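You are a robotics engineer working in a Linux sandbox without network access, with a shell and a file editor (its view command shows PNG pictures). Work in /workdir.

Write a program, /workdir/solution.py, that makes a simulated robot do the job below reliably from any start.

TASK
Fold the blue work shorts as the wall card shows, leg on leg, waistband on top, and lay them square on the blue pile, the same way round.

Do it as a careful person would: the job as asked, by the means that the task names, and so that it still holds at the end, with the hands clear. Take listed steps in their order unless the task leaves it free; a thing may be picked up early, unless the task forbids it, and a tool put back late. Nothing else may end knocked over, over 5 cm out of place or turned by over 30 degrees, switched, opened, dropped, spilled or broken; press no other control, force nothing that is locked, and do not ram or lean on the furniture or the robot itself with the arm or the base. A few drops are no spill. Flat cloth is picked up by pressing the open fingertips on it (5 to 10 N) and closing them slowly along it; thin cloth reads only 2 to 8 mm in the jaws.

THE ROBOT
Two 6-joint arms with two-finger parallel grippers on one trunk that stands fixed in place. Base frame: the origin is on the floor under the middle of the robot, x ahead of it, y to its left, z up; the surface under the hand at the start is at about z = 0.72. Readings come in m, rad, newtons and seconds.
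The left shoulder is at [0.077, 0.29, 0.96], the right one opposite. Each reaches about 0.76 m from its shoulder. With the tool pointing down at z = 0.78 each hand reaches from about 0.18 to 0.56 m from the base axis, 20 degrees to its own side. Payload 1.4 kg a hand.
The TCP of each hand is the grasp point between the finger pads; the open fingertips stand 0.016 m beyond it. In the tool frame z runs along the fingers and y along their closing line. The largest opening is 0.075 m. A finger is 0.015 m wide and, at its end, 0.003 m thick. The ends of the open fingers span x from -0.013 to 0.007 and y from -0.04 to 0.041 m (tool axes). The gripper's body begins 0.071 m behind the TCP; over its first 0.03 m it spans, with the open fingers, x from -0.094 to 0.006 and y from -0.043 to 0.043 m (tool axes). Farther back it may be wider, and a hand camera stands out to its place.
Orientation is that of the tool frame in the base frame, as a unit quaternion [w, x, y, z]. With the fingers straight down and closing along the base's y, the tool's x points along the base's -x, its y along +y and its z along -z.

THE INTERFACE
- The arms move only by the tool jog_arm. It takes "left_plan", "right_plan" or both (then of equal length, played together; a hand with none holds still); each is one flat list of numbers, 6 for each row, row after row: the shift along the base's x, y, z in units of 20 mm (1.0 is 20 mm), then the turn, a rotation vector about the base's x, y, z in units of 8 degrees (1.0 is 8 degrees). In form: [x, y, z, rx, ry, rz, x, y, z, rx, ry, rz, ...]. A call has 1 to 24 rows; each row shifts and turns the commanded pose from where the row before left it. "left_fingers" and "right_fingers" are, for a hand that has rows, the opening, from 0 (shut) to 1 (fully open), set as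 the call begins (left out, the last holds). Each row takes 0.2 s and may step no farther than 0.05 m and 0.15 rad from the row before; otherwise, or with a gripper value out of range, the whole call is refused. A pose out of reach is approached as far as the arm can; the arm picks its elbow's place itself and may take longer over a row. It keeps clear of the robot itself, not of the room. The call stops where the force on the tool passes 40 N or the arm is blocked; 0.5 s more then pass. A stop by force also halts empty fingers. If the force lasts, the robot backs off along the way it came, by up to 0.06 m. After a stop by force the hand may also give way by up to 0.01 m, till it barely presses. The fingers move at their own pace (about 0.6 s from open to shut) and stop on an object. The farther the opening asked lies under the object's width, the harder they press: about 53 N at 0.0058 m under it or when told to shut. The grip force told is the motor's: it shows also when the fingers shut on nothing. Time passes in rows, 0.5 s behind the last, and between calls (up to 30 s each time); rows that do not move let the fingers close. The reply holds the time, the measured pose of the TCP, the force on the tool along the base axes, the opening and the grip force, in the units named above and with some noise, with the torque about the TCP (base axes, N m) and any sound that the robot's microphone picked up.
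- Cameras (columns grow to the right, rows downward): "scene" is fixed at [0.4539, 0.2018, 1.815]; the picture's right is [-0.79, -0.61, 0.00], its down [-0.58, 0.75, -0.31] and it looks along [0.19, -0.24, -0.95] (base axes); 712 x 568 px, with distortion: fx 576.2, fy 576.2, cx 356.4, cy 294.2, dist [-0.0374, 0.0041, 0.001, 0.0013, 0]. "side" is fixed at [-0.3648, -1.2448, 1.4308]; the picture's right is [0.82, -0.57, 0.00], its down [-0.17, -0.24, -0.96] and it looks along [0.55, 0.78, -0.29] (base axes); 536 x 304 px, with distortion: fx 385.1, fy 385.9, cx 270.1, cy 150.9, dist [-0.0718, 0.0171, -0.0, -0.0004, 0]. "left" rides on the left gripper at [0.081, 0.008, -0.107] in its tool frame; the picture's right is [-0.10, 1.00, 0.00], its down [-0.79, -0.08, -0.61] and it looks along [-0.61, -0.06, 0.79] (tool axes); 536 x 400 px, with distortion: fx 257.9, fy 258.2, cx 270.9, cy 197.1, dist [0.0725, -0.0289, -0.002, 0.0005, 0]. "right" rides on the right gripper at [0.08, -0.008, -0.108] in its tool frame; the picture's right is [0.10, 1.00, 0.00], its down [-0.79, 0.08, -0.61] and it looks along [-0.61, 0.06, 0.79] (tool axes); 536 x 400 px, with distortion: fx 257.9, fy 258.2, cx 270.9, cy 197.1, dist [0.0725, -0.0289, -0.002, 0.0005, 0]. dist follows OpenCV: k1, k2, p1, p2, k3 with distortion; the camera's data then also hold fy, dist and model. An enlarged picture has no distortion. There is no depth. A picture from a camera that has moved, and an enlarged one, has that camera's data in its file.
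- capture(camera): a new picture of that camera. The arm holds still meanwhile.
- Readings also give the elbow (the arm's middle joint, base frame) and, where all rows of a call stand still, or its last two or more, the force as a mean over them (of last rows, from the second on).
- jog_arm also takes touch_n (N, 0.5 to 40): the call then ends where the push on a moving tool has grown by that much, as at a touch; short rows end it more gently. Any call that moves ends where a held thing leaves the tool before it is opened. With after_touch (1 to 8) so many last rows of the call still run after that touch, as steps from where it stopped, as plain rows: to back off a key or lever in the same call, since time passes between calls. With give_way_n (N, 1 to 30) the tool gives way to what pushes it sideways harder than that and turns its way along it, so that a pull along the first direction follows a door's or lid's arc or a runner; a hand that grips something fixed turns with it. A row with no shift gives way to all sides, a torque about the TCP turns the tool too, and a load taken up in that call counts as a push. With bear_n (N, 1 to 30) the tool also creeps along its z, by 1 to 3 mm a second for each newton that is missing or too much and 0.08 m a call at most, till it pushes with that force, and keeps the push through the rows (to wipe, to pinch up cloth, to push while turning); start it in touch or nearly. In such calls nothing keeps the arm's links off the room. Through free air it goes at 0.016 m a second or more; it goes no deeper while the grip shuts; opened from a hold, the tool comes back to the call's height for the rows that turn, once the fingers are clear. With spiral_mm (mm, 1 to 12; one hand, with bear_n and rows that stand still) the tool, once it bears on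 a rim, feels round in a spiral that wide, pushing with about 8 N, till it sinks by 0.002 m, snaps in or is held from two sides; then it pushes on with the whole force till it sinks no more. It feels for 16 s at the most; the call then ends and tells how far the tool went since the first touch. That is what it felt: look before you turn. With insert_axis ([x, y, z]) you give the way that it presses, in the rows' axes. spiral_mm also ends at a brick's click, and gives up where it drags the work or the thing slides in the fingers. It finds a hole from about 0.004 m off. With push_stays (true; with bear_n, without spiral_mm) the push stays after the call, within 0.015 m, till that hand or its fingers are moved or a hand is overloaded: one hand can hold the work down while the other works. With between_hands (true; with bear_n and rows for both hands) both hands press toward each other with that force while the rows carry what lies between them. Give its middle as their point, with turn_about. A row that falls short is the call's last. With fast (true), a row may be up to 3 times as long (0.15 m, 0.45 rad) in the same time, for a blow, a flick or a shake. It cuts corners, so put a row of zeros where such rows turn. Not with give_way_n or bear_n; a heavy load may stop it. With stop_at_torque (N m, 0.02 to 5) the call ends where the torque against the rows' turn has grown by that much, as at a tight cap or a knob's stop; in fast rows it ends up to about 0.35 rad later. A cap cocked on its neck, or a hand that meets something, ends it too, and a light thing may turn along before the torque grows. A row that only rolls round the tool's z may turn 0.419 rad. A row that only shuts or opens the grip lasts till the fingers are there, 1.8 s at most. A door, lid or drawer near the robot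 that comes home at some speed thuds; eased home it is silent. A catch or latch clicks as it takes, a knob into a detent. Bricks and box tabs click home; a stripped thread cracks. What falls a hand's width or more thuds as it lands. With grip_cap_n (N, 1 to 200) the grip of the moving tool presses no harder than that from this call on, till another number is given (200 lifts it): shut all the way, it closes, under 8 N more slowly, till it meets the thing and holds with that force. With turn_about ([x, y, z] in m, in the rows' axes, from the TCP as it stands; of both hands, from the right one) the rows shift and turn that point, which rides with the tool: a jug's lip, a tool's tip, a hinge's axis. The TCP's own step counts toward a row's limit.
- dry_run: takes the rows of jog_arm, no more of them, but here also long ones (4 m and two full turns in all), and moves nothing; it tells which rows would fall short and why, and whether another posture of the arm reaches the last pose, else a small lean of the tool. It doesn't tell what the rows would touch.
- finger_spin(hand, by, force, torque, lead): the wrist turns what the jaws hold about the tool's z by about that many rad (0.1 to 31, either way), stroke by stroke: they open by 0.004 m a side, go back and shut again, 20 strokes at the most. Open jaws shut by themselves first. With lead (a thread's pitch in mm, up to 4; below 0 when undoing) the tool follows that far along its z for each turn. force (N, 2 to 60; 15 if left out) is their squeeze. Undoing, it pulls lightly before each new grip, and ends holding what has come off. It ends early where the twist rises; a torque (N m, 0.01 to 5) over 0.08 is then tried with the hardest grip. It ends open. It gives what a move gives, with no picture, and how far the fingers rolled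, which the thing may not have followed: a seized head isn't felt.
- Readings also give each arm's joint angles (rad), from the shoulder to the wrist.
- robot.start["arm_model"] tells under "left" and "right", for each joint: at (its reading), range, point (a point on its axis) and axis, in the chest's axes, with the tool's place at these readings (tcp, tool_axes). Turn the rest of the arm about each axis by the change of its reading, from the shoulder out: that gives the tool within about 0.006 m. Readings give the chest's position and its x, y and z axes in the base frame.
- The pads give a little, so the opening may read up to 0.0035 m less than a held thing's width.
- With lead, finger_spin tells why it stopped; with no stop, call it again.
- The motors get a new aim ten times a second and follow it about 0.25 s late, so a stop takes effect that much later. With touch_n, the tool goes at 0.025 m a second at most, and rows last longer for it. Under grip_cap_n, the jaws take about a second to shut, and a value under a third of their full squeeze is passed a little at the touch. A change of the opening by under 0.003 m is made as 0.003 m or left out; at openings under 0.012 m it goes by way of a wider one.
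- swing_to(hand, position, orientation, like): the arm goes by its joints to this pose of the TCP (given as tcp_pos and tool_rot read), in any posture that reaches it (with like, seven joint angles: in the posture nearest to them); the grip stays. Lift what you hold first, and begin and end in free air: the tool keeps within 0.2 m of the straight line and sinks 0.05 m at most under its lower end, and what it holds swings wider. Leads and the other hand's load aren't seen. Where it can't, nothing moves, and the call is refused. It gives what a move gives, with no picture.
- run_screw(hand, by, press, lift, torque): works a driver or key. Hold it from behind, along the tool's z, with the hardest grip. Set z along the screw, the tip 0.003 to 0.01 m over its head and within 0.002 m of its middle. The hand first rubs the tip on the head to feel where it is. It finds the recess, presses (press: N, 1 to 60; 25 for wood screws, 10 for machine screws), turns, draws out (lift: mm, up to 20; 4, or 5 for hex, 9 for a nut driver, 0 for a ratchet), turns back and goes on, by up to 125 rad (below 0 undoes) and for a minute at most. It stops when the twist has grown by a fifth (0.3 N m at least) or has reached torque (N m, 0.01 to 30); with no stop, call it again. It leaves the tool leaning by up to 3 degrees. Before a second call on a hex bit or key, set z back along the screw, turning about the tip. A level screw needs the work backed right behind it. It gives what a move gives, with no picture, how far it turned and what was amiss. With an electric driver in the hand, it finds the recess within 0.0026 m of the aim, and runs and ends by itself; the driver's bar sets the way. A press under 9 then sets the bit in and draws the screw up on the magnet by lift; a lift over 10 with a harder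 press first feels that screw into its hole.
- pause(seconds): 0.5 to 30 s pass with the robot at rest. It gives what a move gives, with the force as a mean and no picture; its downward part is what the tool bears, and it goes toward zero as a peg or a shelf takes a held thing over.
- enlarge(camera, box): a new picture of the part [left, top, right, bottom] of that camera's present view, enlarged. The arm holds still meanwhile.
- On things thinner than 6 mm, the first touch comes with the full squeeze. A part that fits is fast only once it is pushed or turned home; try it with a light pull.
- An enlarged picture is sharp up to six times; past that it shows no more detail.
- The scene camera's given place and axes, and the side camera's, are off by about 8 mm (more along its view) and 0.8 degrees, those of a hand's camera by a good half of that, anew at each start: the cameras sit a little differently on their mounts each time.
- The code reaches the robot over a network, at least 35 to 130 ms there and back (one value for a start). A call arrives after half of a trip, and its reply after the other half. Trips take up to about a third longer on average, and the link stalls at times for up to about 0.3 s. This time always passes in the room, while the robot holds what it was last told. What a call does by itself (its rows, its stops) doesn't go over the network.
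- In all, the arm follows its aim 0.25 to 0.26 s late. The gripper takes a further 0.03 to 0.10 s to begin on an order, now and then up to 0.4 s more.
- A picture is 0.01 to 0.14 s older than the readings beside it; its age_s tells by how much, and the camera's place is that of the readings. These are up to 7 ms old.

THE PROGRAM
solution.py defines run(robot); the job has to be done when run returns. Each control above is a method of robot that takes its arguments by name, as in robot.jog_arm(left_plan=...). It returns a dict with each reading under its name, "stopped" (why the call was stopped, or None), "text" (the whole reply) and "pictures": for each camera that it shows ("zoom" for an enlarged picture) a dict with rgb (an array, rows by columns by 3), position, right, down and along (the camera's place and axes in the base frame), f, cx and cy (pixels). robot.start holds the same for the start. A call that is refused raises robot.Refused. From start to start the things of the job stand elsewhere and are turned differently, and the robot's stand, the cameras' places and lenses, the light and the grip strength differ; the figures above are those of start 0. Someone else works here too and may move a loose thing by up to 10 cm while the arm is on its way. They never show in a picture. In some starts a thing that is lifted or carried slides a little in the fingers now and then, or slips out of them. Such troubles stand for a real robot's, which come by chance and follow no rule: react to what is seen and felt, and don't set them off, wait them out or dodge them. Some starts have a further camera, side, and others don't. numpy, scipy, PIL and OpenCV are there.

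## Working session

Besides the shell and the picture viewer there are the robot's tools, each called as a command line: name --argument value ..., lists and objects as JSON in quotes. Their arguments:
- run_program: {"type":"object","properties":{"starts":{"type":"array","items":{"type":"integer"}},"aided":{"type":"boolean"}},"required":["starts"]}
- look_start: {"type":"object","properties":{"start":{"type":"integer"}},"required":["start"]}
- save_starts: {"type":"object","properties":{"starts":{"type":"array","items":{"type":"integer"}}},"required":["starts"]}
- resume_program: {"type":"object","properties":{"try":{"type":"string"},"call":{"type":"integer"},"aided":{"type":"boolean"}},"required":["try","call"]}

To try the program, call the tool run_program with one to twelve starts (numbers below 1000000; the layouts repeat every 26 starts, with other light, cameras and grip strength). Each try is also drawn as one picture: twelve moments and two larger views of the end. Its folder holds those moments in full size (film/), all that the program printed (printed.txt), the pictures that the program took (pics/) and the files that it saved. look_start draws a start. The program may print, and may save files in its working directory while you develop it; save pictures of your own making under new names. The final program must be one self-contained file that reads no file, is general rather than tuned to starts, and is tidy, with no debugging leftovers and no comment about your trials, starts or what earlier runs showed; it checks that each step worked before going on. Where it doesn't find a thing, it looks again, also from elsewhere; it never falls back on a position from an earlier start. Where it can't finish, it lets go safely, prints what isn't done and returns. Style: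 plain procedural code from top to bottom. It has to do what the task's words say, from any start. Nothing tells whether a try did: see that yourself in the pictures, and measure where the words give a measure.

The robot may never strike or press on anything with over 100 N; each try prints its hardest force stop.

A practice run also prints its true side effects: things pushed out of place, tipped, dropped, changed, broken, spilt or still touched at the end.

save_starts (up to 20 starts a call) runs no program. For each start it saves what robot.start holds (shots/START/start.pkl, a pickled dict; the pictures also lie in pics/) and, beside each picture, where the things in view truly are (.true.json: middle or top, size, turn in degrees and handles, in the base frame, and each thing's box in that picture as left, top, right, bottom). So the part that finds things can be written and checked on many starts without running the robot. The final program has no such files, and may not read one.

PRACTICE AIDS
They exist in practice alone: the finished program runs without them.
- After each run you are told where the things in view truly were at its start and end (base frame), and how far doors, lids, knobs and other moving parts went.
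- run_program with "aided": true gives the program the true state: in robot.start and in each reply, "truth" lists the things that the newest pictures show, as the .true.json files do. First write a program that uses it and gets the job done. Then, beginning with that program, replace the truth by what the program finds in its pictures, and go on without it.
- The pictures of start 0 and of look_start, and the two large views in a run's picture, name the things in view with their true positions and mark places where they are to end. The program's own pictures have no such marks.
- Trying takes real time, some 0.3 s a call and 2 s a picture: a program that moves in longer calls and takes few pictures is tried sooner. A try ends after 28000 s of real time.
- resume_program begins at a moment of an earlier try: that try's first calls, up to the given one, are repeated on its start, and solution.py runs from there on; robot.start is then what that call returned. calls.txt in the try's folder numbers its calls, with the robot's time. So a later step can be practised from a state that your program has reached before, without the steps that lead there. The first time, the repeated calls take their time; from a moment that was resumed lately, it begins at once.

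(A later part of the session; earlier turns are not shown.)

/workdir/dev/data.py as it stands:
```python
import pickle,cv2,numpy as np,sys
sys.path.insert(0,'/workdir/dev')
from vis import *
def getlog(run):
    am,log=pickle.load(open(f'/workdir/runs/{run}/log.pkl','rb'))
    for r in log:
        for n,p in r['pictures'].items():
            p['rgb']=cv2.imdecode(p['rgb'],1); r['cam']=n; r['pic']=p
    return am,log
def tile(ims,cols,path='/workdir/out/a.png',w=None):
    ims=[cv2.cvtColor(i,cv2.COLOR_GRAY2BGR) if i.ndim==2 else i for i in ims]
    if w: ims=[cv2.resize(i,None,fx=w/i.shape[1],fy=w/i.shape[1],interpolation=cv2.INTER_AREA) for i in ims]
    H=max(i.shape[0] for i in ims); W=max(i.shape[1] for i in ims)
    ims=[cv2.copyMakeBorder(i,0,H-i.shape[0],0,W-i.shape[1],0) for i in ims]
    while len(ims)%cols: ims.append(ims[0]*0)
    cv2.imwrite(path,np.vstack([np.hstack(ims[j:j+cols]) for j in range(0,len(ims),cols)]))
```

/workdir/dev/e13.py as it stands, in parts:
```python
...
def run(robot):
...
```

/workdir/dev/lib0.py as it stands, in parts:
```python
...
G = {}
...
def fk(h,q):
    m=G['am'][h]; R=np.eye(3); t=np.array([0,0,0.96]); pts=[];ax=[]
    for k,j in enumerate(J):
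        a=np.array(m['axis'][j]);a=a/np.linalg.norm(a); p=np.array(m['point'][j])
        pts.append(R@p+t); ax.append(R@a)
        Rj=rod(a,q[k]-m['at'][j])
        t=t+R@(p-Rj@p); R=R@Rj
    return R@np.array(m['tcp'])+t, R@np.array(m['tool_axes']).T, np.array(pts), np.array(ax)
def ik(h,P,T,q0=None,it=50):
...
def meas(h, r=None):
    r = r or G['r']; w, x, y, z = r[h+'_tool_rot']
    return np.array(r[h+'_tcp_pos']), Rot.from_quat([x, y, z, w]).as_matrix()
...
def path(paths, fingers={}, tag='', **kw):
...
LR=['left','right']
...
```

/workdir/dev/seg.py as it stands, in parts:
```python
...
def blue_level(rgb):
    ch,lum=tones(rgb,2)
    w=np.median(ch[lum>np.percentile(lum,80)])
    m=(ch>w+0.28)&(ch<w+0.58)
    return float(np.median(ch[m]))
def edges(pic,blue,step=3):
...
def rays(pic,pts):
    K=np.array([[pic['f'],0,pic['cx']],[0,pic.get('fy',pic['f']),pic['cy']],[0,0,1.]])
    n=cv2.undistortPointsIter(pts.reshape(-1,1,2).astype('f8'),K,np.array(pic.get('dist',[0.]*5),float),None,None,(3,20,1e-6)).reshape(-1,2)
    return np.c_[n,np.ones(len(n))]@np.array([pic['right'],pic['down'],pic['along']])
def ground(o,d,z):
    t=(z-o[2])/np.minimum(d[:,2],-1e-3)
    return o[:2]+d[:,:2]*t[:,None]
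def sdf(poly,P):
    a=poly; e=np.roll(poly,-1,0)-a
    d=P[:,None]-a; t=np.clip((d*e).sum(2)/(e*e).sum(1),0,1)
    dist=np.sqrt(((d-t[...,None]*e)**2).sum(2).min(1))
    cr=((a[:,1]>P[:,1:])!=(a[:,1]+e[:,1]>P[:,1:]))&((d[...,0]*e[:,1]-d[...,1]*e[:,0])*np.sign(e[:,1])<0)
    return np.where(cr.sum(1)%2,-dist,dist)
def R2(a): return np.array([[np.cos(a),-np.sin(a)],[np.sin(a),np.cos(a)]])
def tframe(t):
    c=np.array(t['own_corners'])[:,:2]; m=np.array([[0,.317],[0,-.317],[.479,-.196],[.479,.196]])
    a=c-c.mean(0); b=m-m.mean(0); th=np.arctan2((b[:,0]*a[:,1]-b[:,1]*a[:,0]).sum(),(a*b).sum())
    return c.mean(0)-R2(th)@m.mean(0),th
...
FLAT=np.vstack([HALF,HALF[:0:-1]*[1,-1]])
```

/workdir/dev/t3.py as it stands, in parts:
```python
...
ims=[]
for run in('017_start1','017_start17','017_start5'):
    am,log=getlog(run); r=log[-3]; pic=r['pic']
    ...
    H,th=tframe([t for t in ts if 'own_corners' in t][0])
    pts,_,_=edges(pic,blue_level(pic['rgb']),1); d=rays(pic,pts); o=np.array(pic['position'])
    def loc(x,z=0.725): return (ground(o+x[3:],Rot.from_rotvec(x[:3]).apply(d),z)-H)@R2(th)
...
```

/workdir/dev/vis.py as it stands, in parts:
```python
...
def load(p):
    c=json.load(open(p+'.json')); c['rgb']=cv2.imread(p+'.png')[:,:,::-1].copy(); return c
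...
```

View /workdir/out/a.png

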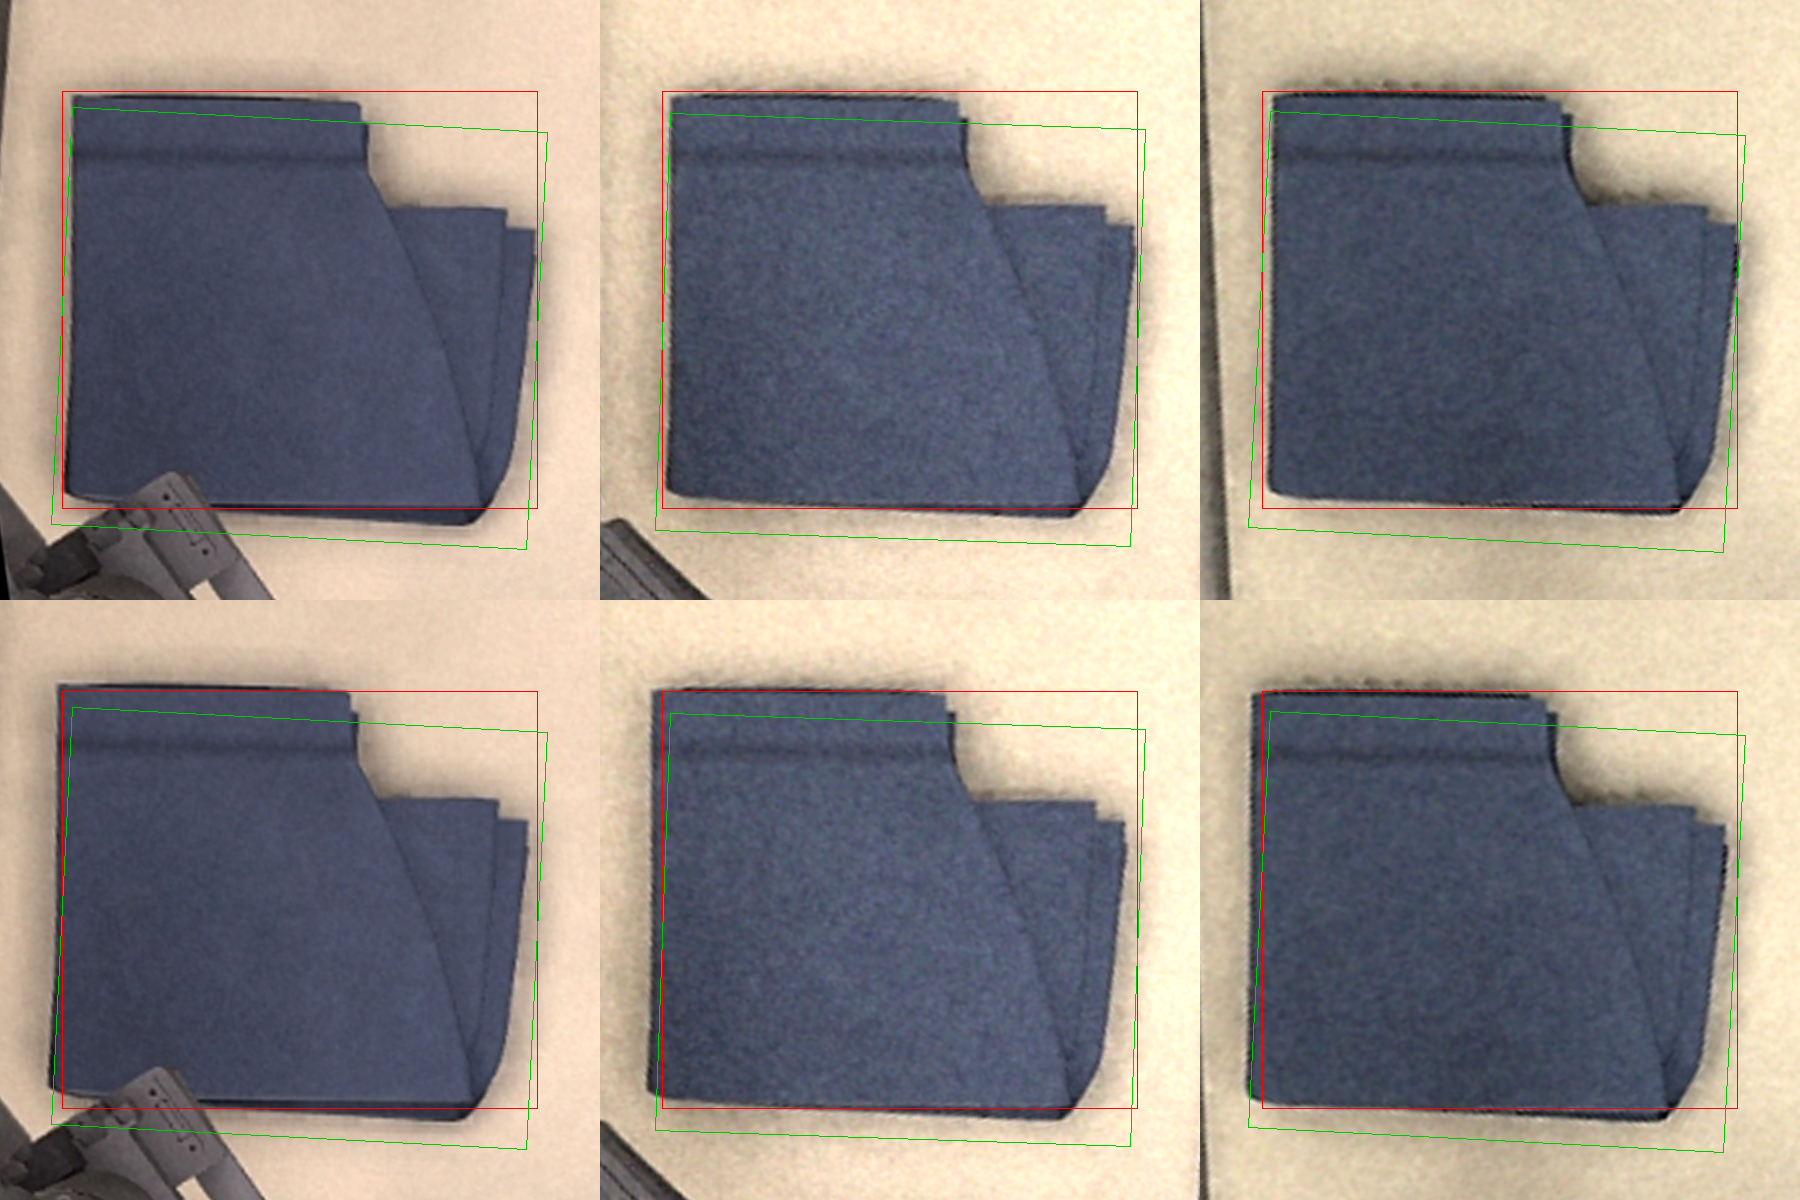

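```bash
cd /workdir; cat >> dev/seg.py <<'E'
TOP=np.array([(0.135,0.152),(0.131,-0.040),(0.087,-0.043),(0.062,-0.059),(0.061,-0.137),(-0.11,-0.130),(-0.137,-0.119),(-0.129,0.157)])
LOW=np.array([(0.125,0.150),(0.125,-0.039),(0.087,-0.040),(0.06,-0.056),(0.053,-0.151),(-0.05,-0.145),(-0.11,-0.134),(-0.146,-0.110),(-0.133,0.155)])
def miss(shape,pose,o,d):
    return np.min([sdf(poly,(ground(o,d,z)-pose[:2])@R2(pose[2])) for poly,z in shape],0)
SHORTS=[(FLAT,0.722),(FLAT,0.728)]; PILE=[(TOP,0.750),(LOW,0.728)]
E
cat > dev/t4.py <<'E'
import sys; sys.path.insert(0,'/workdir/dev')
from data import *; from seg import *
np.set_printoptions(precision=1,suppress=True,linewidth=170)
res={}
for run in('017_start1','017_start17','017_start5','017_start0'):
    am,log=getlog(run)
    ts=[t for q in log for t in q['truth']]
    H,th=tframe([t for t in ts if 'own_corners' in t][0]); S=np.r_[H,th]
    t={t['centre'][2]:t for t in ts if 'folded' in t['name']}[0.744]; P=np.r_[t['centre'][:2],np.radians(t['yaw']+90)]
    for cam in('left','right'):
        blue=blue_level([r for r in log if r['cam']==cam][0]['pic']['rgb'])
        for k,r in enumerate([r for r in log if r['cam']==cam]):
            pic=r['pic']; pts,_,_=edges(pic,blue,5); d=rays(pic,pts); o=np.array(pic['position'])
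            def f(x,d):
                oo=o+x[3:]; dd=Rot.from_rotvec(x[:3]).apply(d)
                rng=np.linalg.norm(np.c_[ground(oo,dd,.725)-oo[:2],np.full(len(dd),oo[2]-.725)],axis=1)
                return np.minimum(miss(SHORTS,S,oo,dd),miss(PILE,P,oo,dd))/(0.002+0.003*rng**2/(oo[2]-.725))
            d=d[(d[:,2]<-0.2)]; d=d[np.abs(f(np.zeros(6),d))<25]
            x=np.zeros(6)
            for sc in(8,3,1):
                s=least_squares(lambda x:np.r_[f(x,d),x[:3]/0.05*2,x[3:]/0.008*2],x,loss='cauchy',f_scale=sc,x_scale=[1,1,1,.3,.3,.3]); x=s.x
            e=f(x,d); sd=np.sqrt(np.diag(np.linalg.inv(s.jac.T@s.jac)))
            print(run[4:],cam[0],k,'rot',np.degrees(x[:3]),'pos',x[3:]*1000,'n',len(d),'in %.2f'%np.mean(np.abs(e)<1),'sd %.1f %.0f'%(np.degrees(sd[:3]).max(),1000*sd[3:].max()), 'blue %.2f'%(blue_level(pic['rgb'])-blue))
            res[run,cam,k]=(x,sd,d[np.abs(e)<2],S,P,pic,am)
pickle.dump(res,open('out/fits.pkl','wb'))
E
time python dev/t4.py > out/t4.txt; head -54 out/t4.txt
```

```text
start1 l 0 rot [-0.5 -0.1  0.6] pos [-4.1  3.8 -1.2] n 313 in 0.97 sd 0.2 1 blue 0.00
start1 l 1 rot [-0.9 -0.1  0.3] pos [-3.6  4.5 -0.8] n 280 in 0.94 sd 0.2 2 blue -0.01
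start1 l 2 rot [-1.   0.4  0.5] pos [-0.5  0.5  0.9] n 98 in 0.97 sd 0.3 4 blue -0.02
start1 l 3 rot [-0.3  0.1  0.8] pos [-0.2  5.2 -0.9] n 241 in 0.97 sd 0.2 2 blue -0.00
start1 l 4 rot [-0.5  0.7  0.7] pos [3.9 4.  1.2] n 198 in 0.98 sd 0.3 3 blue 0.01
start1 l 5 rot [ 1.1 -0.1  0.3] pos [2.9 0.3 6.8] n 212 in 0.94 sd 0.5 4 blue -0.02
start1 l 6 rot [-0.2  1.2  0.4] pos [8.6 7.4 1. ] n 204 in 0.97 sd 0.3 2 blue -0.03
start1 l 7 rot [-1.4  0.2  0.9] pos [ 0.8  8.8 -4.1] n 188 in 0.90 sd 0.5 2 blue -0.02
start1 l 8 rot [-0.6  0.5  0.5] pos [-0.1  0.6 -0.2] n 78 in 0.87 sd 0.7 4 blue -0.03
start1 l 9 rot [-0.5  0.2  0.8] pos [-2.   2.7  1.1] n 251 in 0.90 sd 0.1 1 blue -0.00
start1 l 10 rot [-1.1 -0.7  0.2] pos [-4.9  1.4  1.1] n 195 in 0.92 sd 0.5 4 blue 0.01
start1 l 11 rot [-0.9 -0.   0.3] pos [-3.1  4.5 -0.8] n 274 in 0.95 sd 0.2 2 blue -0.01
start1 l 12 rot [-1.8 -1.5  0.3] pos [-5.5  2.  -0.1] n 183 in 0.96 sd 0.3 3 blue -0.01
start1 l 13 rot [-1.  -1.   0.7] pos [ 0.2 -5.1  2. ] n 122 in 0.98 sd 0.5 4 blue 0.02
start1 r 0 rot [ 2.2 -0.2 -2.2] pos [ 1.  -2.3 -7.5] n 202 in 0.97 sd 0.2 2 blue 0.00
start1 r 1 rot [ 2.7 -0.1 -1.3] pos [-0.6  5.9 -6.3] n 277 in 0.98 sd 0.2 2 blue -0.01
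start1 r 2 rot [ 2.7 -0.2 -0.7] pos [ 1.   5.7 -3.9] n 153 in 0.95 sd 0.3 4 blue -0.02
start1 r 3 rot [ 2.2  1.3 -1.8] pos [-1.8  0.1 -9.4] n 236 in 0.94 sd 0.3 3 blue -0.00
start1 r 4 rot [ 2.6  0.3 -1.2] pos [ -4.6  -0.  -12.1] n 244 in 0.97 sd 0.4 4 blue 0.01
start1 r 5 rot [ 3.2 -0.3 -2.7] pos [-14.4  -1.1 -22.1] n 166 in 0.96 sd 0.5 6 blue 0.01
start1 r 6 rot [ 0.8  0.6 -1.9] pos [ -9.3  15.1 -17.4] n 132 in 1.00 sd 1.2 10 blue 0.01
start1 r 7 rot [ 2.4  0.7 -1.8] pos [ -1.9  -2.7 -10.5] n 143 in 0.88 sd 0.3 3 blue -0.01
start1 r 8 rot [ 2.5  0.5 -0.9] pos [ 7.8  0.2 -0.1] n 124 in 0.85 sd 0.9 10 blue -0.04
start1 r 9 rot [ 1.8 -0.5 -2.3] pos [-1.9 -0.3 -8. ] n 230 in 1.00 sd 0.2 2 blue -0.01
start1 r 10 rot [ 2.2 -0.1 -2.2] pos [ 5.9 -4.9 -0.6] n 134 in 0.96 sd 0.8 6 blue 0.01
start1 r 11 rot [ 2.7 -0.1 -1.3] pos [-0.4  5.7 -6.4] n 275 in 0.97 sd 0.2 2 blue -0.01
start17 l 0 rot [2.  0.9 2.3] pos [ 3.7 -3.1  1.6] n 335 in 0.97 sd 0.2 1 blue 0.00
start17 l 1 rot [-0.   1.9  2.5] pos [-3.  -3.8  2.8] n 303 in 0.98 sd 0.2 2 blue -0.01
start17 l 2 rot [-0.8  2.4  2.4] pos [ 0.3 -1.9 -0.3] n 98 in 0.98 sd 0.3 4 blue -0.02
start17 l 3 rot [0.8 1.1 2.7] pos [-4.5  3.6  0.1] n 222 in 0.97 sd 0.3 2 blue -0.00
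start17 l 4 rot [0.2 2.  2.3] pos [-0.8 -0.2 -0.6] n 200 in 0.98 sd 0.2 2 blue 0.01
start17 l 5 rot [2.1 0.9 1.9] pos [-2.9 -1.9  8.6] n 187 in 0.93 sd 0.7 5 blue -0.02
start17 l 6 rot [1.  2.9 2. ] pos [3.4 5.8 2.3] n 132 in 0.99 sd 0.3 2 blue -0.04
start17 l 7 rot [0.2 1.9 2.4] pos [-3.   1.9 -2.2] n 156 in 0.79 sd 0.5 3 blue -0.02
start17 l 8 rot [-1.   1.4  1.8] pos [-0.5  0.1 -0.8] n 84 in 0.89 sd 0.7 4 blue -0.02
start17 l 9 rot [1.8 1.5 2.5] pos [ 6.6 -4.6  6.2] n 275 in 0.92 sd 0.2 1 blue -0.01
start17 l 10 rot [0.7 1.1 1.7] pos [ 4.6  3.5 -1.4] n 191 in 0.93 sd 0.6 4 blue 0.00
start17 l 11 rot [-0.1  1.9  2.3] pos [-2.8 -2.3  2.6] n 303 in 0.98 sd 0.2 2 blue -0.00
start17 l 12 rot [-1.7  1.   1.9] pos [ 6.3 -7.1  2.9] n 189 in 0.96 sd 0.4 4 blue 0.00
start17 l 13 rot [-1.1  1.7  1.7] pos [ 8.4 -1.4  1.2] n 115 in 0.98 sd 0.5 4 blue 0.03
start17 r 0 rot [ 1.2 -3.1 -1.3] pos [-11.    1.5  -2.6] n 200 in 0.97 sd 0.2 3 blue 0.00
start17 r 1 rot [ 1.8 -3.  -0.9] pos [-11.7   2.7  -1.5] n 276 in 0.97 sd 0.2 2 blue -0.01
start17 r 2 rot [ 2.  -2.1 -0.2] pos [-0.7 -1.7 -0.7] n 146 in 0.94 sd 0.3 4 blue -0.02
start17 r 3 rot [ 2.6 -1.2 -0.9] pos [-6.6 -0.8  3.3] n 242 in 0.98 sd 0.3 3 blue 0.00
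start17 r 4 rot [ 2.5 -2.  -0.3] pos [-9.4 -0.6  0.6] n 219 in 0.96 sd 0.4 5 blue 0.01
start17 r 5 rot [ 2.3 -1.7 -1.4] pos [-5.9 -3.7  1.3] n 154 in 0.95 sd 0.4 4 blue -0.00
start17 r 6 rot [ 5.8 -2.9 -2.6] pos [-25.3  22.5 -41.3] n 132 in 0.99 sd 1.2 9 blue -0.01
start17 r 7 rot [ 2.7 -3.  -1. ] pos [-16.3  -0.5  -0.8] n 146 in 0.99 sd 0.5 4 blue -0.00
start17 r 8 rot [ 1.5 -1.3 -0.7] pos [ 5.3  3.1 -1. ] n 133 in 0.86 sd 0.7 6 blue -0.03
start17 r 9 rot [ 1.  -3.1 -1.2] pos [-8.3  2.5 -3.5] n 254 in 1.00 sd 0.2 1 blue -0.00
start17 r 10 rot [ 1.4 -2.4 -1. ] pos [-6.6 -0.5  4.1] n 154 in 0.97 sd 0.4 2 blue 0.00
start17 r 11 rot [ 1.8 -3.  -1. ] pos [-12.3   2.3  -2. ] n 275 in 0.97 sd 0.2 2 blue -0.01
start5 l 0 rot [ 1.5  1.  -0.2] pos [2.9 7.5 1.6] n 322 in 0.97 sd 0.1 1 blue 0.00
start5 l 1 rot [ 0.1  1.3 -0.1] pos [ 2.   3.5 -1.2] n 263 in 0.99 sd 0.2 2 blue 0.00
numpy/_core/fromnumeric.py:3860: RuntimeWarning: Mean of empty slice.
  return _methods._mean(a, axis=axis, dtype=dtype,
numpy/_core/_methods.py:144: RuntimeWarning: invalid value encountered in divide
  ret = ret.dtype.type(ret / rcount)

real	0m22.370s
user	0m22.255s
sys	0m0.276s
```

```bash
cd /workdir; cat > dev/t5.py <<'E'
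import sys; sys.path.insert(0,'/workdir/dev')
from data import *; from seg import *
exec(open('/workdir/dev/lib0.py').read())
np.set_printoptions(precision=1,suppress=True,linewidth=190)
res=pickle.load(open('out/fits.pkl','rb'))
def campose(p): return np.array(p['position']),np.array([p['right'],p['down'],p['along']]).T
for run in('017_start1','017_start17','017_start5','017_start0'):
    st=pickle.load(open(f'shots/{run[9:]}/start.pkl','rb'))
    for h in LR:
        ks=[k for k in res if k[:2]==(run,h)]; G['am']=res[ks[0]][6]
        p0,R0=meas(h,st); c0,C0=campose(st['pictures'][h]); mp=R0.T@(c0-p0); mR=R0.T@C0
        data=[]
        for k in ks:
            x,sd,d,S,P,pic,_=res[k]; c,C=campose(pic); R=C@mR.T; p=c-R@mp
            q,e=ik(h,p,R,it=200); _,_,pts,ax=fk(h,q)
            # gravity torque of a unit mass at the wrist and at the tool
            tw=np.cross(pts[4]-pts,[0,0,-1.]); tw=(tw*ax).sum(1); tt=(np.cross(p-0.09*R[:,2]-pts,[0,0,-1.])*ax).sum(1)
            data.append((c,R,p,pts,ax,tt,d[::2],S,P,x,sd))
        def corr(y,D,at=None):
            c,R,p,pts,ax,tt=D[:6]; dq=y[:6]+y[12:18]*tt
            if at is not None: return dq@np.cross(ax,p-pts)+y[18:21]+np.cross(y[21:24],p-pts[0]),dq@ax+y[21:24]
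            return dq@ax+R@y[6:9]+y[21:24], dq@np.cross(ax,c-pts)+R@y[9:12]+y[18:21]+np.cross(y[21:24],c-pts[0])
        def f(y):
            out=[]
            for D in data:
                w,t=corr(y,D); oo=D[0]+t; dd=Rot.from_rotvec(w).apply(D[6])
                rng=np.linalg.norm(np.c_[ground(oo,dd,.725)-oo[:2],np.full(len(dd),oo[2]-.725)],axis=1)
                out.append(np.minimum(miss(SHORTS,D[7],oo,dd),miss(PILE,D[8],oo,dd))/(0.002+0.003*rng**2/(oo[2]-.725)))
            return np.concatenate(out)
        for name,k,b in(('off',1e-5,1e-5),('sag',0.2,1e-5)):
            sig=np.r_[[.03]*6,[.007]*3,[.004]*3,np.array([0,1,1,1,1,0])*k+1e-5,[b]*3,[b]*3]
            s=least_squares(lambda z:np.r_[f(z*sig),z],np.zeros(24),loss='soft_l1',max_nfev=12); y=s.x*sig
            print(run[4:],h[0],name,'rms %.2f'%np.sqrt(np.mean(f(y)**2)),'dq',np.degrees(y[:6]),'mount',np.degrees(y[6:9]),y[9:12]*1e3,'k',np.degrees(y[13:17]))
        print('    tcp err',*[(corr(y,D,1)[0]*1e3).round() for D in data[:11]])
E
time python dev/t5.py
```

```text
start1 l off rms 0.84 dq [ 0.1  0.3 -0.2 -0.2  0.   0.5] mount [ 0.9 -0.3 -0.1] [6.5 6.6 0.1] k [ 0. -0. -0. -0.]
start1 l sag rms 0.77 dq [ 0.2 -0.1 -0.4  0.7  0.1  0.6] mount [ 0.9 -0.4 -0.1] [5.7 6.1 2.2] k [ 1.5 -1.9 -3.8 -5.9]
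    tcp err [-1. -1.  2.] [-1. -0.  3.] [-1. -1.  2.] [-0.  0.  3.] [ 1. -1.  2.] [ 1. -0.  3.] [ 1. -1.  2.] [ 1. -1.  0.] [ 2. -2. -0.] [ 0. -1.  2.] [ 1. -2.  2.]
start1 r off rms 0.66 dq [-0.8 -0.6  1.2 -0.9 -1.7  1.3] mount [-0.8 -0.8  0.1] [-1.  -3.5  7.8] k [ 0. -0. -0. -0.]
start1 r sag rms 0.61 dq [-0.7 -0.6  1.1 -0.  -1.6  1.3] mount [-0.8 -1.   0.1] [-0.  -3.5  9.4] k [ 0.9 -3.4 -0.7 -3.9]
    tcp err [-2.  1.  1.] [-3.  2.  0.] [-2.  1.  1.] [-3. -1. -1.] [-1. -2. -1.] [-3. -0. -1.] [-4. -1. -1.] [-2. -2. -1.] [ 0. -1.  1.] [-3.  1.  1.] [-0.  1.  2.]
start17 l off rms 1.07 dq [ 0.3  1.6 -2.5  3.   1.3  2.5] mount [ 0.5 -0.4 -0.1] [-0.5  1.8  1.8] k [-0. -0. -0. -0.]
start17 l sag rms 1.06 dq [ 0.3  1.8 -2.4  3.4  1.3  2.6] mount [ 0.4 -0.6 -0.1] [-0.5  1.2  2.1] k [-0.2 -1.5  0.4 -6.1]
    tcp err [-2.  1.  3.] [-5.  2.  5.] [-4.  1. -0.] [-3.  4.  6.] [-2.  2.  1.] [-1.  3.  6.] [-0.  3.  3.] [-2.  2. -1.] [-1. -1. -4.] [0. 0. 3.] [1. 0. 2.]
start17 r off rms 0.67 dq [-0.1 -0.4  1.6 -2.8 -0.9  0.9] mount [ 0.1 -1.3  0.1] [ 6.3 -1.6 -6.8] k [ 0. -0. -0. -0.]
start17 r sag rms 0.61 dq [ 0.  -2.9  2.4 -1.6 -0.8  1. ] mount [ 0.  -0.9  0.1] [ 3.8 -1.6  0.5] k [ 4.  -4.1  3.6  1.6]
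    tcp err [0. 3. 2.] [-2.  3.  1.] [-4.  2.  5.] [-3.  2.  2.] [-1.  3.  4.] [-1.  3.  1.] [-2.  2.  2.] [-1.  3.  3.] [1. 4. 5.] [-0.  3.  2.] [1. 3. 4.]
start5 l off rms 1.18 dq [ 0.2  1.4 -2.5  3.4  0.4 -0.1] mount [ 0.1 -0.6 -0.1] [-2.   5.3  4.3] k [-0.  0.  0. -0.]
start5 l sag rms 1.15 dq [ 0.2  2.7 -3.   3.4  0.4  0. ] mount [-0.1 -1.2 -0.1] [-0.4  4.8  2.2] k [ -2.1   1.4  -0.3 -10.3]
    tcp err [-2.  0.  3.] [-3.  1.  3.] [-2.  0. -3.] [-1.  2.  3.] [-1.  1. -2.] [-0.  1.  3.] [1. 1. 1.] [-1.  1. -2.] [-2. -1. -5.] [-1. -0.  2.] [-2. -1.  1.]
start5 r off rms 0.98 dq [ 0.2 -1.7  4.3 -6.6 -0.4 -6.2] mount [-0.2 -0.5 -0.1] [ -0.9   2.9 -12. ] k [ 0. -0. -0. -0.]
start5 r sag rms 0.85 dq [ 0.7 -4.6  5.  -4.6 -0.  -5.9] mount [-0.3 -0.2 -0.1] [-4.6  2.5 -2.5] k [ 4.9 -5.9  3.1 -3.8]
    tcp err [-0.  1. -1.] [ 5. -1. -2.] [ 2. -1.  6.] [6. 4. 1.] [5. 5. 8.] [ 6.  4. -2.] [4. 3. 1.] [6. 6. 6.] [2. 3. 8.] [ 0. -1. -1.] [-3.  2.  1.]
start0 l off rms 0.67 dq [-0.4 -0.   0.3 -0.8 -1.   1.2] mount [ 0.4 -0.5 -0.1] [-3.9  2.4 -7.5] k [ 0. -0. -0. -0.]
start0 l sag rms 0.63 dq [-0.3 -0.8  0.5  0.  -0.9  1.2] mount [ 0.5 -0.5 -0.1] [-4.5  2.5 -4.9] k [ 2.  -3.  -1.9 -3. ]
    tcp err [-1. -2.  2.] [-1. -2.  3.] [-1. -2.  3.] [-1. -1.  2.] [ 1. -1.  2.] [-0. -1.  2.] [-1. -1.  1.] [ 0. -1.  0.] [ 2. -2.  2.] [ 0. -3.  2.] [ 2. -2.  3.]
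start0 r off rms 0.62 dq [ 0.   0.2 -0.1 -0.3  0.4 -1.1] mount [-0.3  0.3 -0.1] [ 4.6 -0.3 -2.2] k [ 0. -0.  0. -0.]
start0 r sag rms 0.60 dq [ 0.2 -1.   0.7  0.1  0.4 -1. ] mount [-0.2  0.3 -0.1] [ 3.1 -0.1  0.1] k [ 1.8 -2.5  3.  -3. ]
    tcp err [-1. -2.  2.] [-2. -2.  2.] [-3. -2.  2.] [-0. -2.  3.] [-0. -1.  3.] [ 1. -1.  2.] [ 1. -1.  2.] [ 0. -1.  2.] [-1. -1.  1.] [-0. -1.  2.] [-1. -1.  2.]
real	0m35.424s
user	0m48.243s
sys	0m0.112s
```

```bash
cd /workdir; ls; ls dev out runs; cat dev/lib0.py
```

```text
dev
out
pics
runs
shots
solution.py
start0
dev:
card.py
data.py
e1.py
e10.py
e11.py
e12.py
e13.py
e2.py
e3.py
e4.py
e5.py
e6.py
e7.py
e8.py
e9.py
kin.py
lay.py
lib0.py
orth.py
seg.py
sheet.py
t1.py
t2.py
t3.py
t4.py
t5.py
vis.py

out:
a.png
b.png
card.png
fits.pkl
sheet_left.png
sheet_scene.png
shorts_pts.npy
t4.txt

runs:
002_start0
003_start8
004_start8
005_start8
006_start8
007_start8
008_start8
009_start8
010_start8
011_start8
012_start8
013_start8
014_start8
015_start8
016_start8
017_start0
017_start1
017_start17
017_start5
import numpy as np, cv2, time
from scipy.spatial.transform import Rotation as Rot
np.set_printoptions(precision=3, suppress=True, linewidth=200)
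DOWN = np.diag([-1., 1, -1])
G = {}
J = [0,1,3,4,5,6]
BASE = {'left': np.array([0.06,0.3]), 'right': np.array([0.06,-0.3])}
ZT = 0.72
def rv(v): return Rot.from_rotvec(v).as_matrix()
def rod(a,t):
    K=np.array([[0,-a[2],a[1]],[a[2],0,-a[0]],[-a[1],a[0],0]])
    return np.eye(3)+np.sin(t)*K+(1-np.cos(t))*K@K
def fk(h,q):
    m=G['am'][h]; R=np.eye(3); t=np.array([0,0,0.96]); pts=[];ax=[]
    for k,j in enumerate(J):
        a=np.array(m['axis'][j]);a=a/np.linalg.norm(a); p=np.array(m['point'][j])
        pts.append(R@p+t); ax.append(R@a)
        Rj=rod(a,q[k]-m['at'][j])
        t=t+R@(p-Rj@p); R=R@Rj
    return R@np.array(m['tcp'])+t, R@np.array(m['tool_axes']).T, np.array(pts), np.array(ax)
def ik(h,P,T,q0=None,it=50):
    m=G['am'][h]; lo,hi=np.array(m['range'])[J].T
    hi=hi.copy(); hi[2]=2.75
    q=np.array(m['at'])[J] if q0 is None else np.array(q0)
    for i in range(it):
        p,R,pts,ax=fk(h,q)
        e=np.r_[P-p,0.2*Rot.from_matrix(T@R.T).as_rotvec()]
        if np.linalg.norm(e)<3e-4: break
        Jm=np.vstack([np.cross(ax,p-pts).T,0.2*ax.T])
        dq=Jm.T@np.linalg.solve(Jm@Jm.T+1e-4*np.eye(6),e)
        dq*=min(1,0.4/np.abs(dq).max())
        q=np.clip(q+dq,lo,hi)
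    return q,np.linalg.norm(e)
def ori(yaw, tilt=0, tdir=None):
    tdir = yaw if tdir is None else tdir
    a = np.array([np.sin(np.radians(tdir)), -np.cos(np.radians(tdir)), 0])
    return rv(a*np.radians(tilt)) @ rv([0, 0, np.radians(yaw)]) @ DOWN
def tip(p,R):
    "pose whose fingertip end lies at p"
    return np.array(p)-0.016*R[:,2], R
def meas(h, r=None):
    r = r or G['r']; w, x, y, z = r[h+'_tool_rot']
    return np.array(r[h+'_tcp_pos']), Rot.from_quat([x, y, z, w]).as_matrix()
def init(robot):
    G['robot'] = robot; G['r'] = robot.start
    if 'arm_model' in robot.start: G['am']=robot.start['arm_model']
    else: G['am']=AM0
    if 'left_tcp_pos' not in robot.start: G['r']=robot.pause(seconds=0.5)
    G['cmd'] = {h: meas(h) for h in ('left', 'right')}
def show(tag, hs):
    r = G['r']
    for h in hs:
        p, R = meas(h); c, C = G['cmd'][h]
        print(f"{tag:8s} t={r['t']:.1f} {h[0]} p={p} e={((p-c)*1000).round()} r={np.degrees(Rot.from_matrix(R@C.T).as_rotvec()).round()} F={r[h+'_wrist_force']} w={r[h+'_width']}")
    extra=[l for l in r['text'].split('\n') if not l.startswith(('t:','left_','right_','chest','left joints','right joints'))]
    if r['stopped']: extra.append('STOP '+str(r['stopped']))
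    for h in hs:
        if np.linalg.norm(meas(h)[0]-G['cmd'][h][0])>0.035: print('FULL',{k:v for k,v in r.items() if k not in('pictures','truth')}); extra.append('short'); break
    if extra: print('   >>',extra)
    return extra
def path(paths, fingers={}, tag='', **kw):
    n = len(next(iter(paths.values())))
    for h,ps in paths.items():
        q=np.array(G['r'][h+'_joint angles'])[J]
        for k,(p,R) in enumerate(ps):
            q,e=ik(h,p,R,q)
            if e>0.002: print('   !! unreachable',tag,h,k,p,round(e,3),q); break
    for a in range(0, n, 24):
        args = dict(kw)
        for h, ps in paths.items():
            rows = []; p0, R0 = G['cmd'][h]
            for p, R in ps[a:a+24]:
                rows += list((p-p0)/0.02) + list(np.degrees(Rot.from_matrix(R@R0.T).as_rotvec())/8)
                p0, R0 = p, R
            args[h+'_plan'] = [float(x) for x in rows]; G['cmd'][h] = (np.array(p0), R0)
            if h in fingers: args[h+'_fingers'] = fingers[h]
        G['r'] = G['robot'].jog_arm(**args)
        ex=show(tag, paths)
        if G['r']['stopped'] or any('short' in x for x in ex):
            for h in paths: G['cmd'][h]=meas(h)
            break
    return G['r']
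def go(goals, step=0.04, fingers={}, tag='', n=1, **kw):
    for h, (p, R) in goals.items():
        p0, R0 = G['cmd'][h]
        n = max(n, int(np.ceil(np.linalg.norm(np.array(p)-p0)/step)), int(np.ceil(Rot.from_matrix(R@R0.T).magnitude()/0.14)))
    paths = {}
    for h, (p, R) in goals.items():
        p0, R0 = G['cmd'][h]; w = Rot.from_matrix(R@R0.T).as_rotvec()
        paths[h] = [(p0+(np.array(p)-p0)*k/n, rv(w*k/n)@R0) for k in range(1, n+1)]
    return path(paths, fingers, tag, **kw)
def rel(hs, d, **kw):
    hs = [hs] if isinstance(hs,str) else hs
    return go({h: (G['cmd'][h][0]+np.array(d), G['cmd'][h][1]) for h in hs}, **kw)
def snap(*cams):
    for c in cams: G['robot'].capture(camera=c)
LR=['left','right']
PARK={'left':([0.22,0.45,1.0],ori(20)),'right':([0.2,-0.36,1.0],ori(0))}
def truth():
    r=G['robot'].capture(camera='scene')
    for t in r.get('truth',[]):
        if 'own_corners' in t: print({k:v for k,v in t.items() if k not in('corners','box')})
    return r.get('truth')
def rot2(a): return rv([0,0,np.radians(a)])
AM0={'left': {'at': [0.53407, 0.26686, 0.0, 1.43745, 1.43745, 1.56713, 0.53145], 'range': [[-2.58309, 3.01942], [-1.53589, 2.05949], [0.0, 0.0], [0.03491, 3.05433], [-1.53589, 1.53589], [0.03491, 3.10669], [-2.05949, 2.05949]], 'point': [[0.06, 0.3, -0.0409], [0.0772, 0.2898, 0.0], [0.0772, 0.2898, 0.0], [0.1371, 0.2544, 0.2547], [0.353, 0.1267, 0.2815], [0.387, 0.1066, 0.2075], [0.3529, 0.1266, 0.1722]], 'axis': [[0.0, 0.0, -1.0], [0.5091, 0.8607, 0.0], [0.0, 0.0, 0.0], [0.5091, 0.8607, 0.0], [0.5091, 0.8607, 0.0], [0.8607, -0.5091, -0.0002], [0.002, 0.0031, 1.0]], 'slides': [False, False, False, False, False, False, False], 'tcp': [0.3087, 0.1263, 0.0413], 'tool_axes': [[-1.0, 0.0027, 0.002], [0.0027, 1.0, -0.0031], [-0.002, -0.0031, -1.0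]]}, 'right': {'at': [0.41574, 0.43808, 0.0, 1.47707, 1.22522, 1.56713, 0.41277], 'range': [[-2.58309, 3.01942], [-1.53589, 2.05949], [0.0, 0.0], [0.03491, 3.05433], [-1.53589, 1.53589], [0.03491, 3.10669], [-2.05949, 2.05949]], 'point': [[0.06, -0.3, -0.0409], [0.0783, -0.2919, 0.0], [0.0783, -0.2919, 0.0], [0.1807, -0.2467, 0.2391], [0.4102, -0.1453, 0.2128], [0.4465, -0.1294, 0.1389], [0.4103, -0.1452, 0.1035]], 'axis': [[0.0, 0.0, 1.0], [-0.4039, 0.9148, 0.0], [0.0, 0.0, 0.0], [-0.4039, 0.9148, 0.0], [-0.4039, 0.9148, 0.0], [-0.9148, -0.4039, -0.0012], [-0.0005, 0.0039, -1.0]], 'slides': [False, False, False, False, False, False, False], 'tcp': [0.3663, -0.1448, -0.0275], 'tool_axes': [[-1.0, -0.0029, 0.0004], [-0.0029, 1.0, 0.0039], [-0.0005, 0.0039, -1.0]]}}
def polar(h,p):
    d=np.array(p[:2])-BASE[h]; return np.hypot(*d), np.degrees(np.arctan2(d[1],d[0]))
def poke(h,p):
    r,az=polar(h,p)
    return tip(p,ori(az,np.clip((r-0.44)/0.0042,0,42)))
def frame(tr):
    t=[t for t in tr if 'own_corners' in t][0]; c=np.array(t['own_corners'])
    d=c[3]-c[2]; th=np.degrees(np.arctan2(-d[0],d[1]))
    w=(c[2]+c[3])/2; H=w-rot2(th)@[0.479,0,0]; H[2]=ZT
    return H,th
def W(H,th,u,v,z=0): return H+rot2(th)@[u,v,z]
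def hold(hs,n,**kw): return rel(hs,[0,0,0],n=n,**kw)
def corners():
    return np.array([t for t in truth() if 'own_corners' in t][0]['own_corners'])
def V(x,y,z=ZT): return np.array([x,y,z])
def zoom(box=(100,100,400,300),cam='side'): G['robot'].enlarge(camera=cam, box=list(box))
def pinch(poses,opening=0.7,press=0.012):
    hs=list(poses); up=np.array([0,0,1.])
    go({h:(p+0.04*up,R) for h,(p,R) in poses.items()},tag='above',fingers={h:opening for h in hs})
    go({h:(p-press*up,R) for h,(p,R) in poses.items()},step=0.013,tag='press')
    hold(hs,2,fingers={h:0 for h in hs},grip_cap_n=50,tag='close')
def curve(way,step=0.03,**kw):
    "way: list of dicts hand->pose; one smooth call through them"
    hs=list(way[0]); cur={h:G['cmd'][h] for h in hs}; ps={h:[] for h in hs}
    for g in way:
        n=max(max(int(np.ceil(np.linalg.norm(g[h][0]-cur[h][0])/step)),int(np.ceil(Rot.from_matrix(g[h][1]@cur[h][1].T).magnitude()/0.13)),1) for h in hs)
        for h in hs:
            p0,R0=cur[h]; p,R=g[h]; w=Rot.from_matrix(R@R0.T).as_rotvec()
            ps[h]+=[(p0+(p-p0)*k/n,rv(w*k/n)@R0) for k in range(1,n+1)]
        cur=g
    return path(ps,**kw)
def sframe():
    "strip frame from the lower half's corners"
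    B,B2,A2,A=corners()
    e=B2-A2; th=np.degrees(np.arctan2(e[1],e[0]))+75.9+90
    th=(th+180)%360-180
    H=A2-rot2(th)@[0.479,-0.196,0]; H[2]=ZT
    print('frame',H,th)
    return H,th
def lean(R,a,d=0):
    "swing the fingers toward azimuth d by a degrees"
    return rv(np.radians(a)*np.array([np.sin(np.radians(d)),-np.cos(np.radians(d)),0]))@R
```

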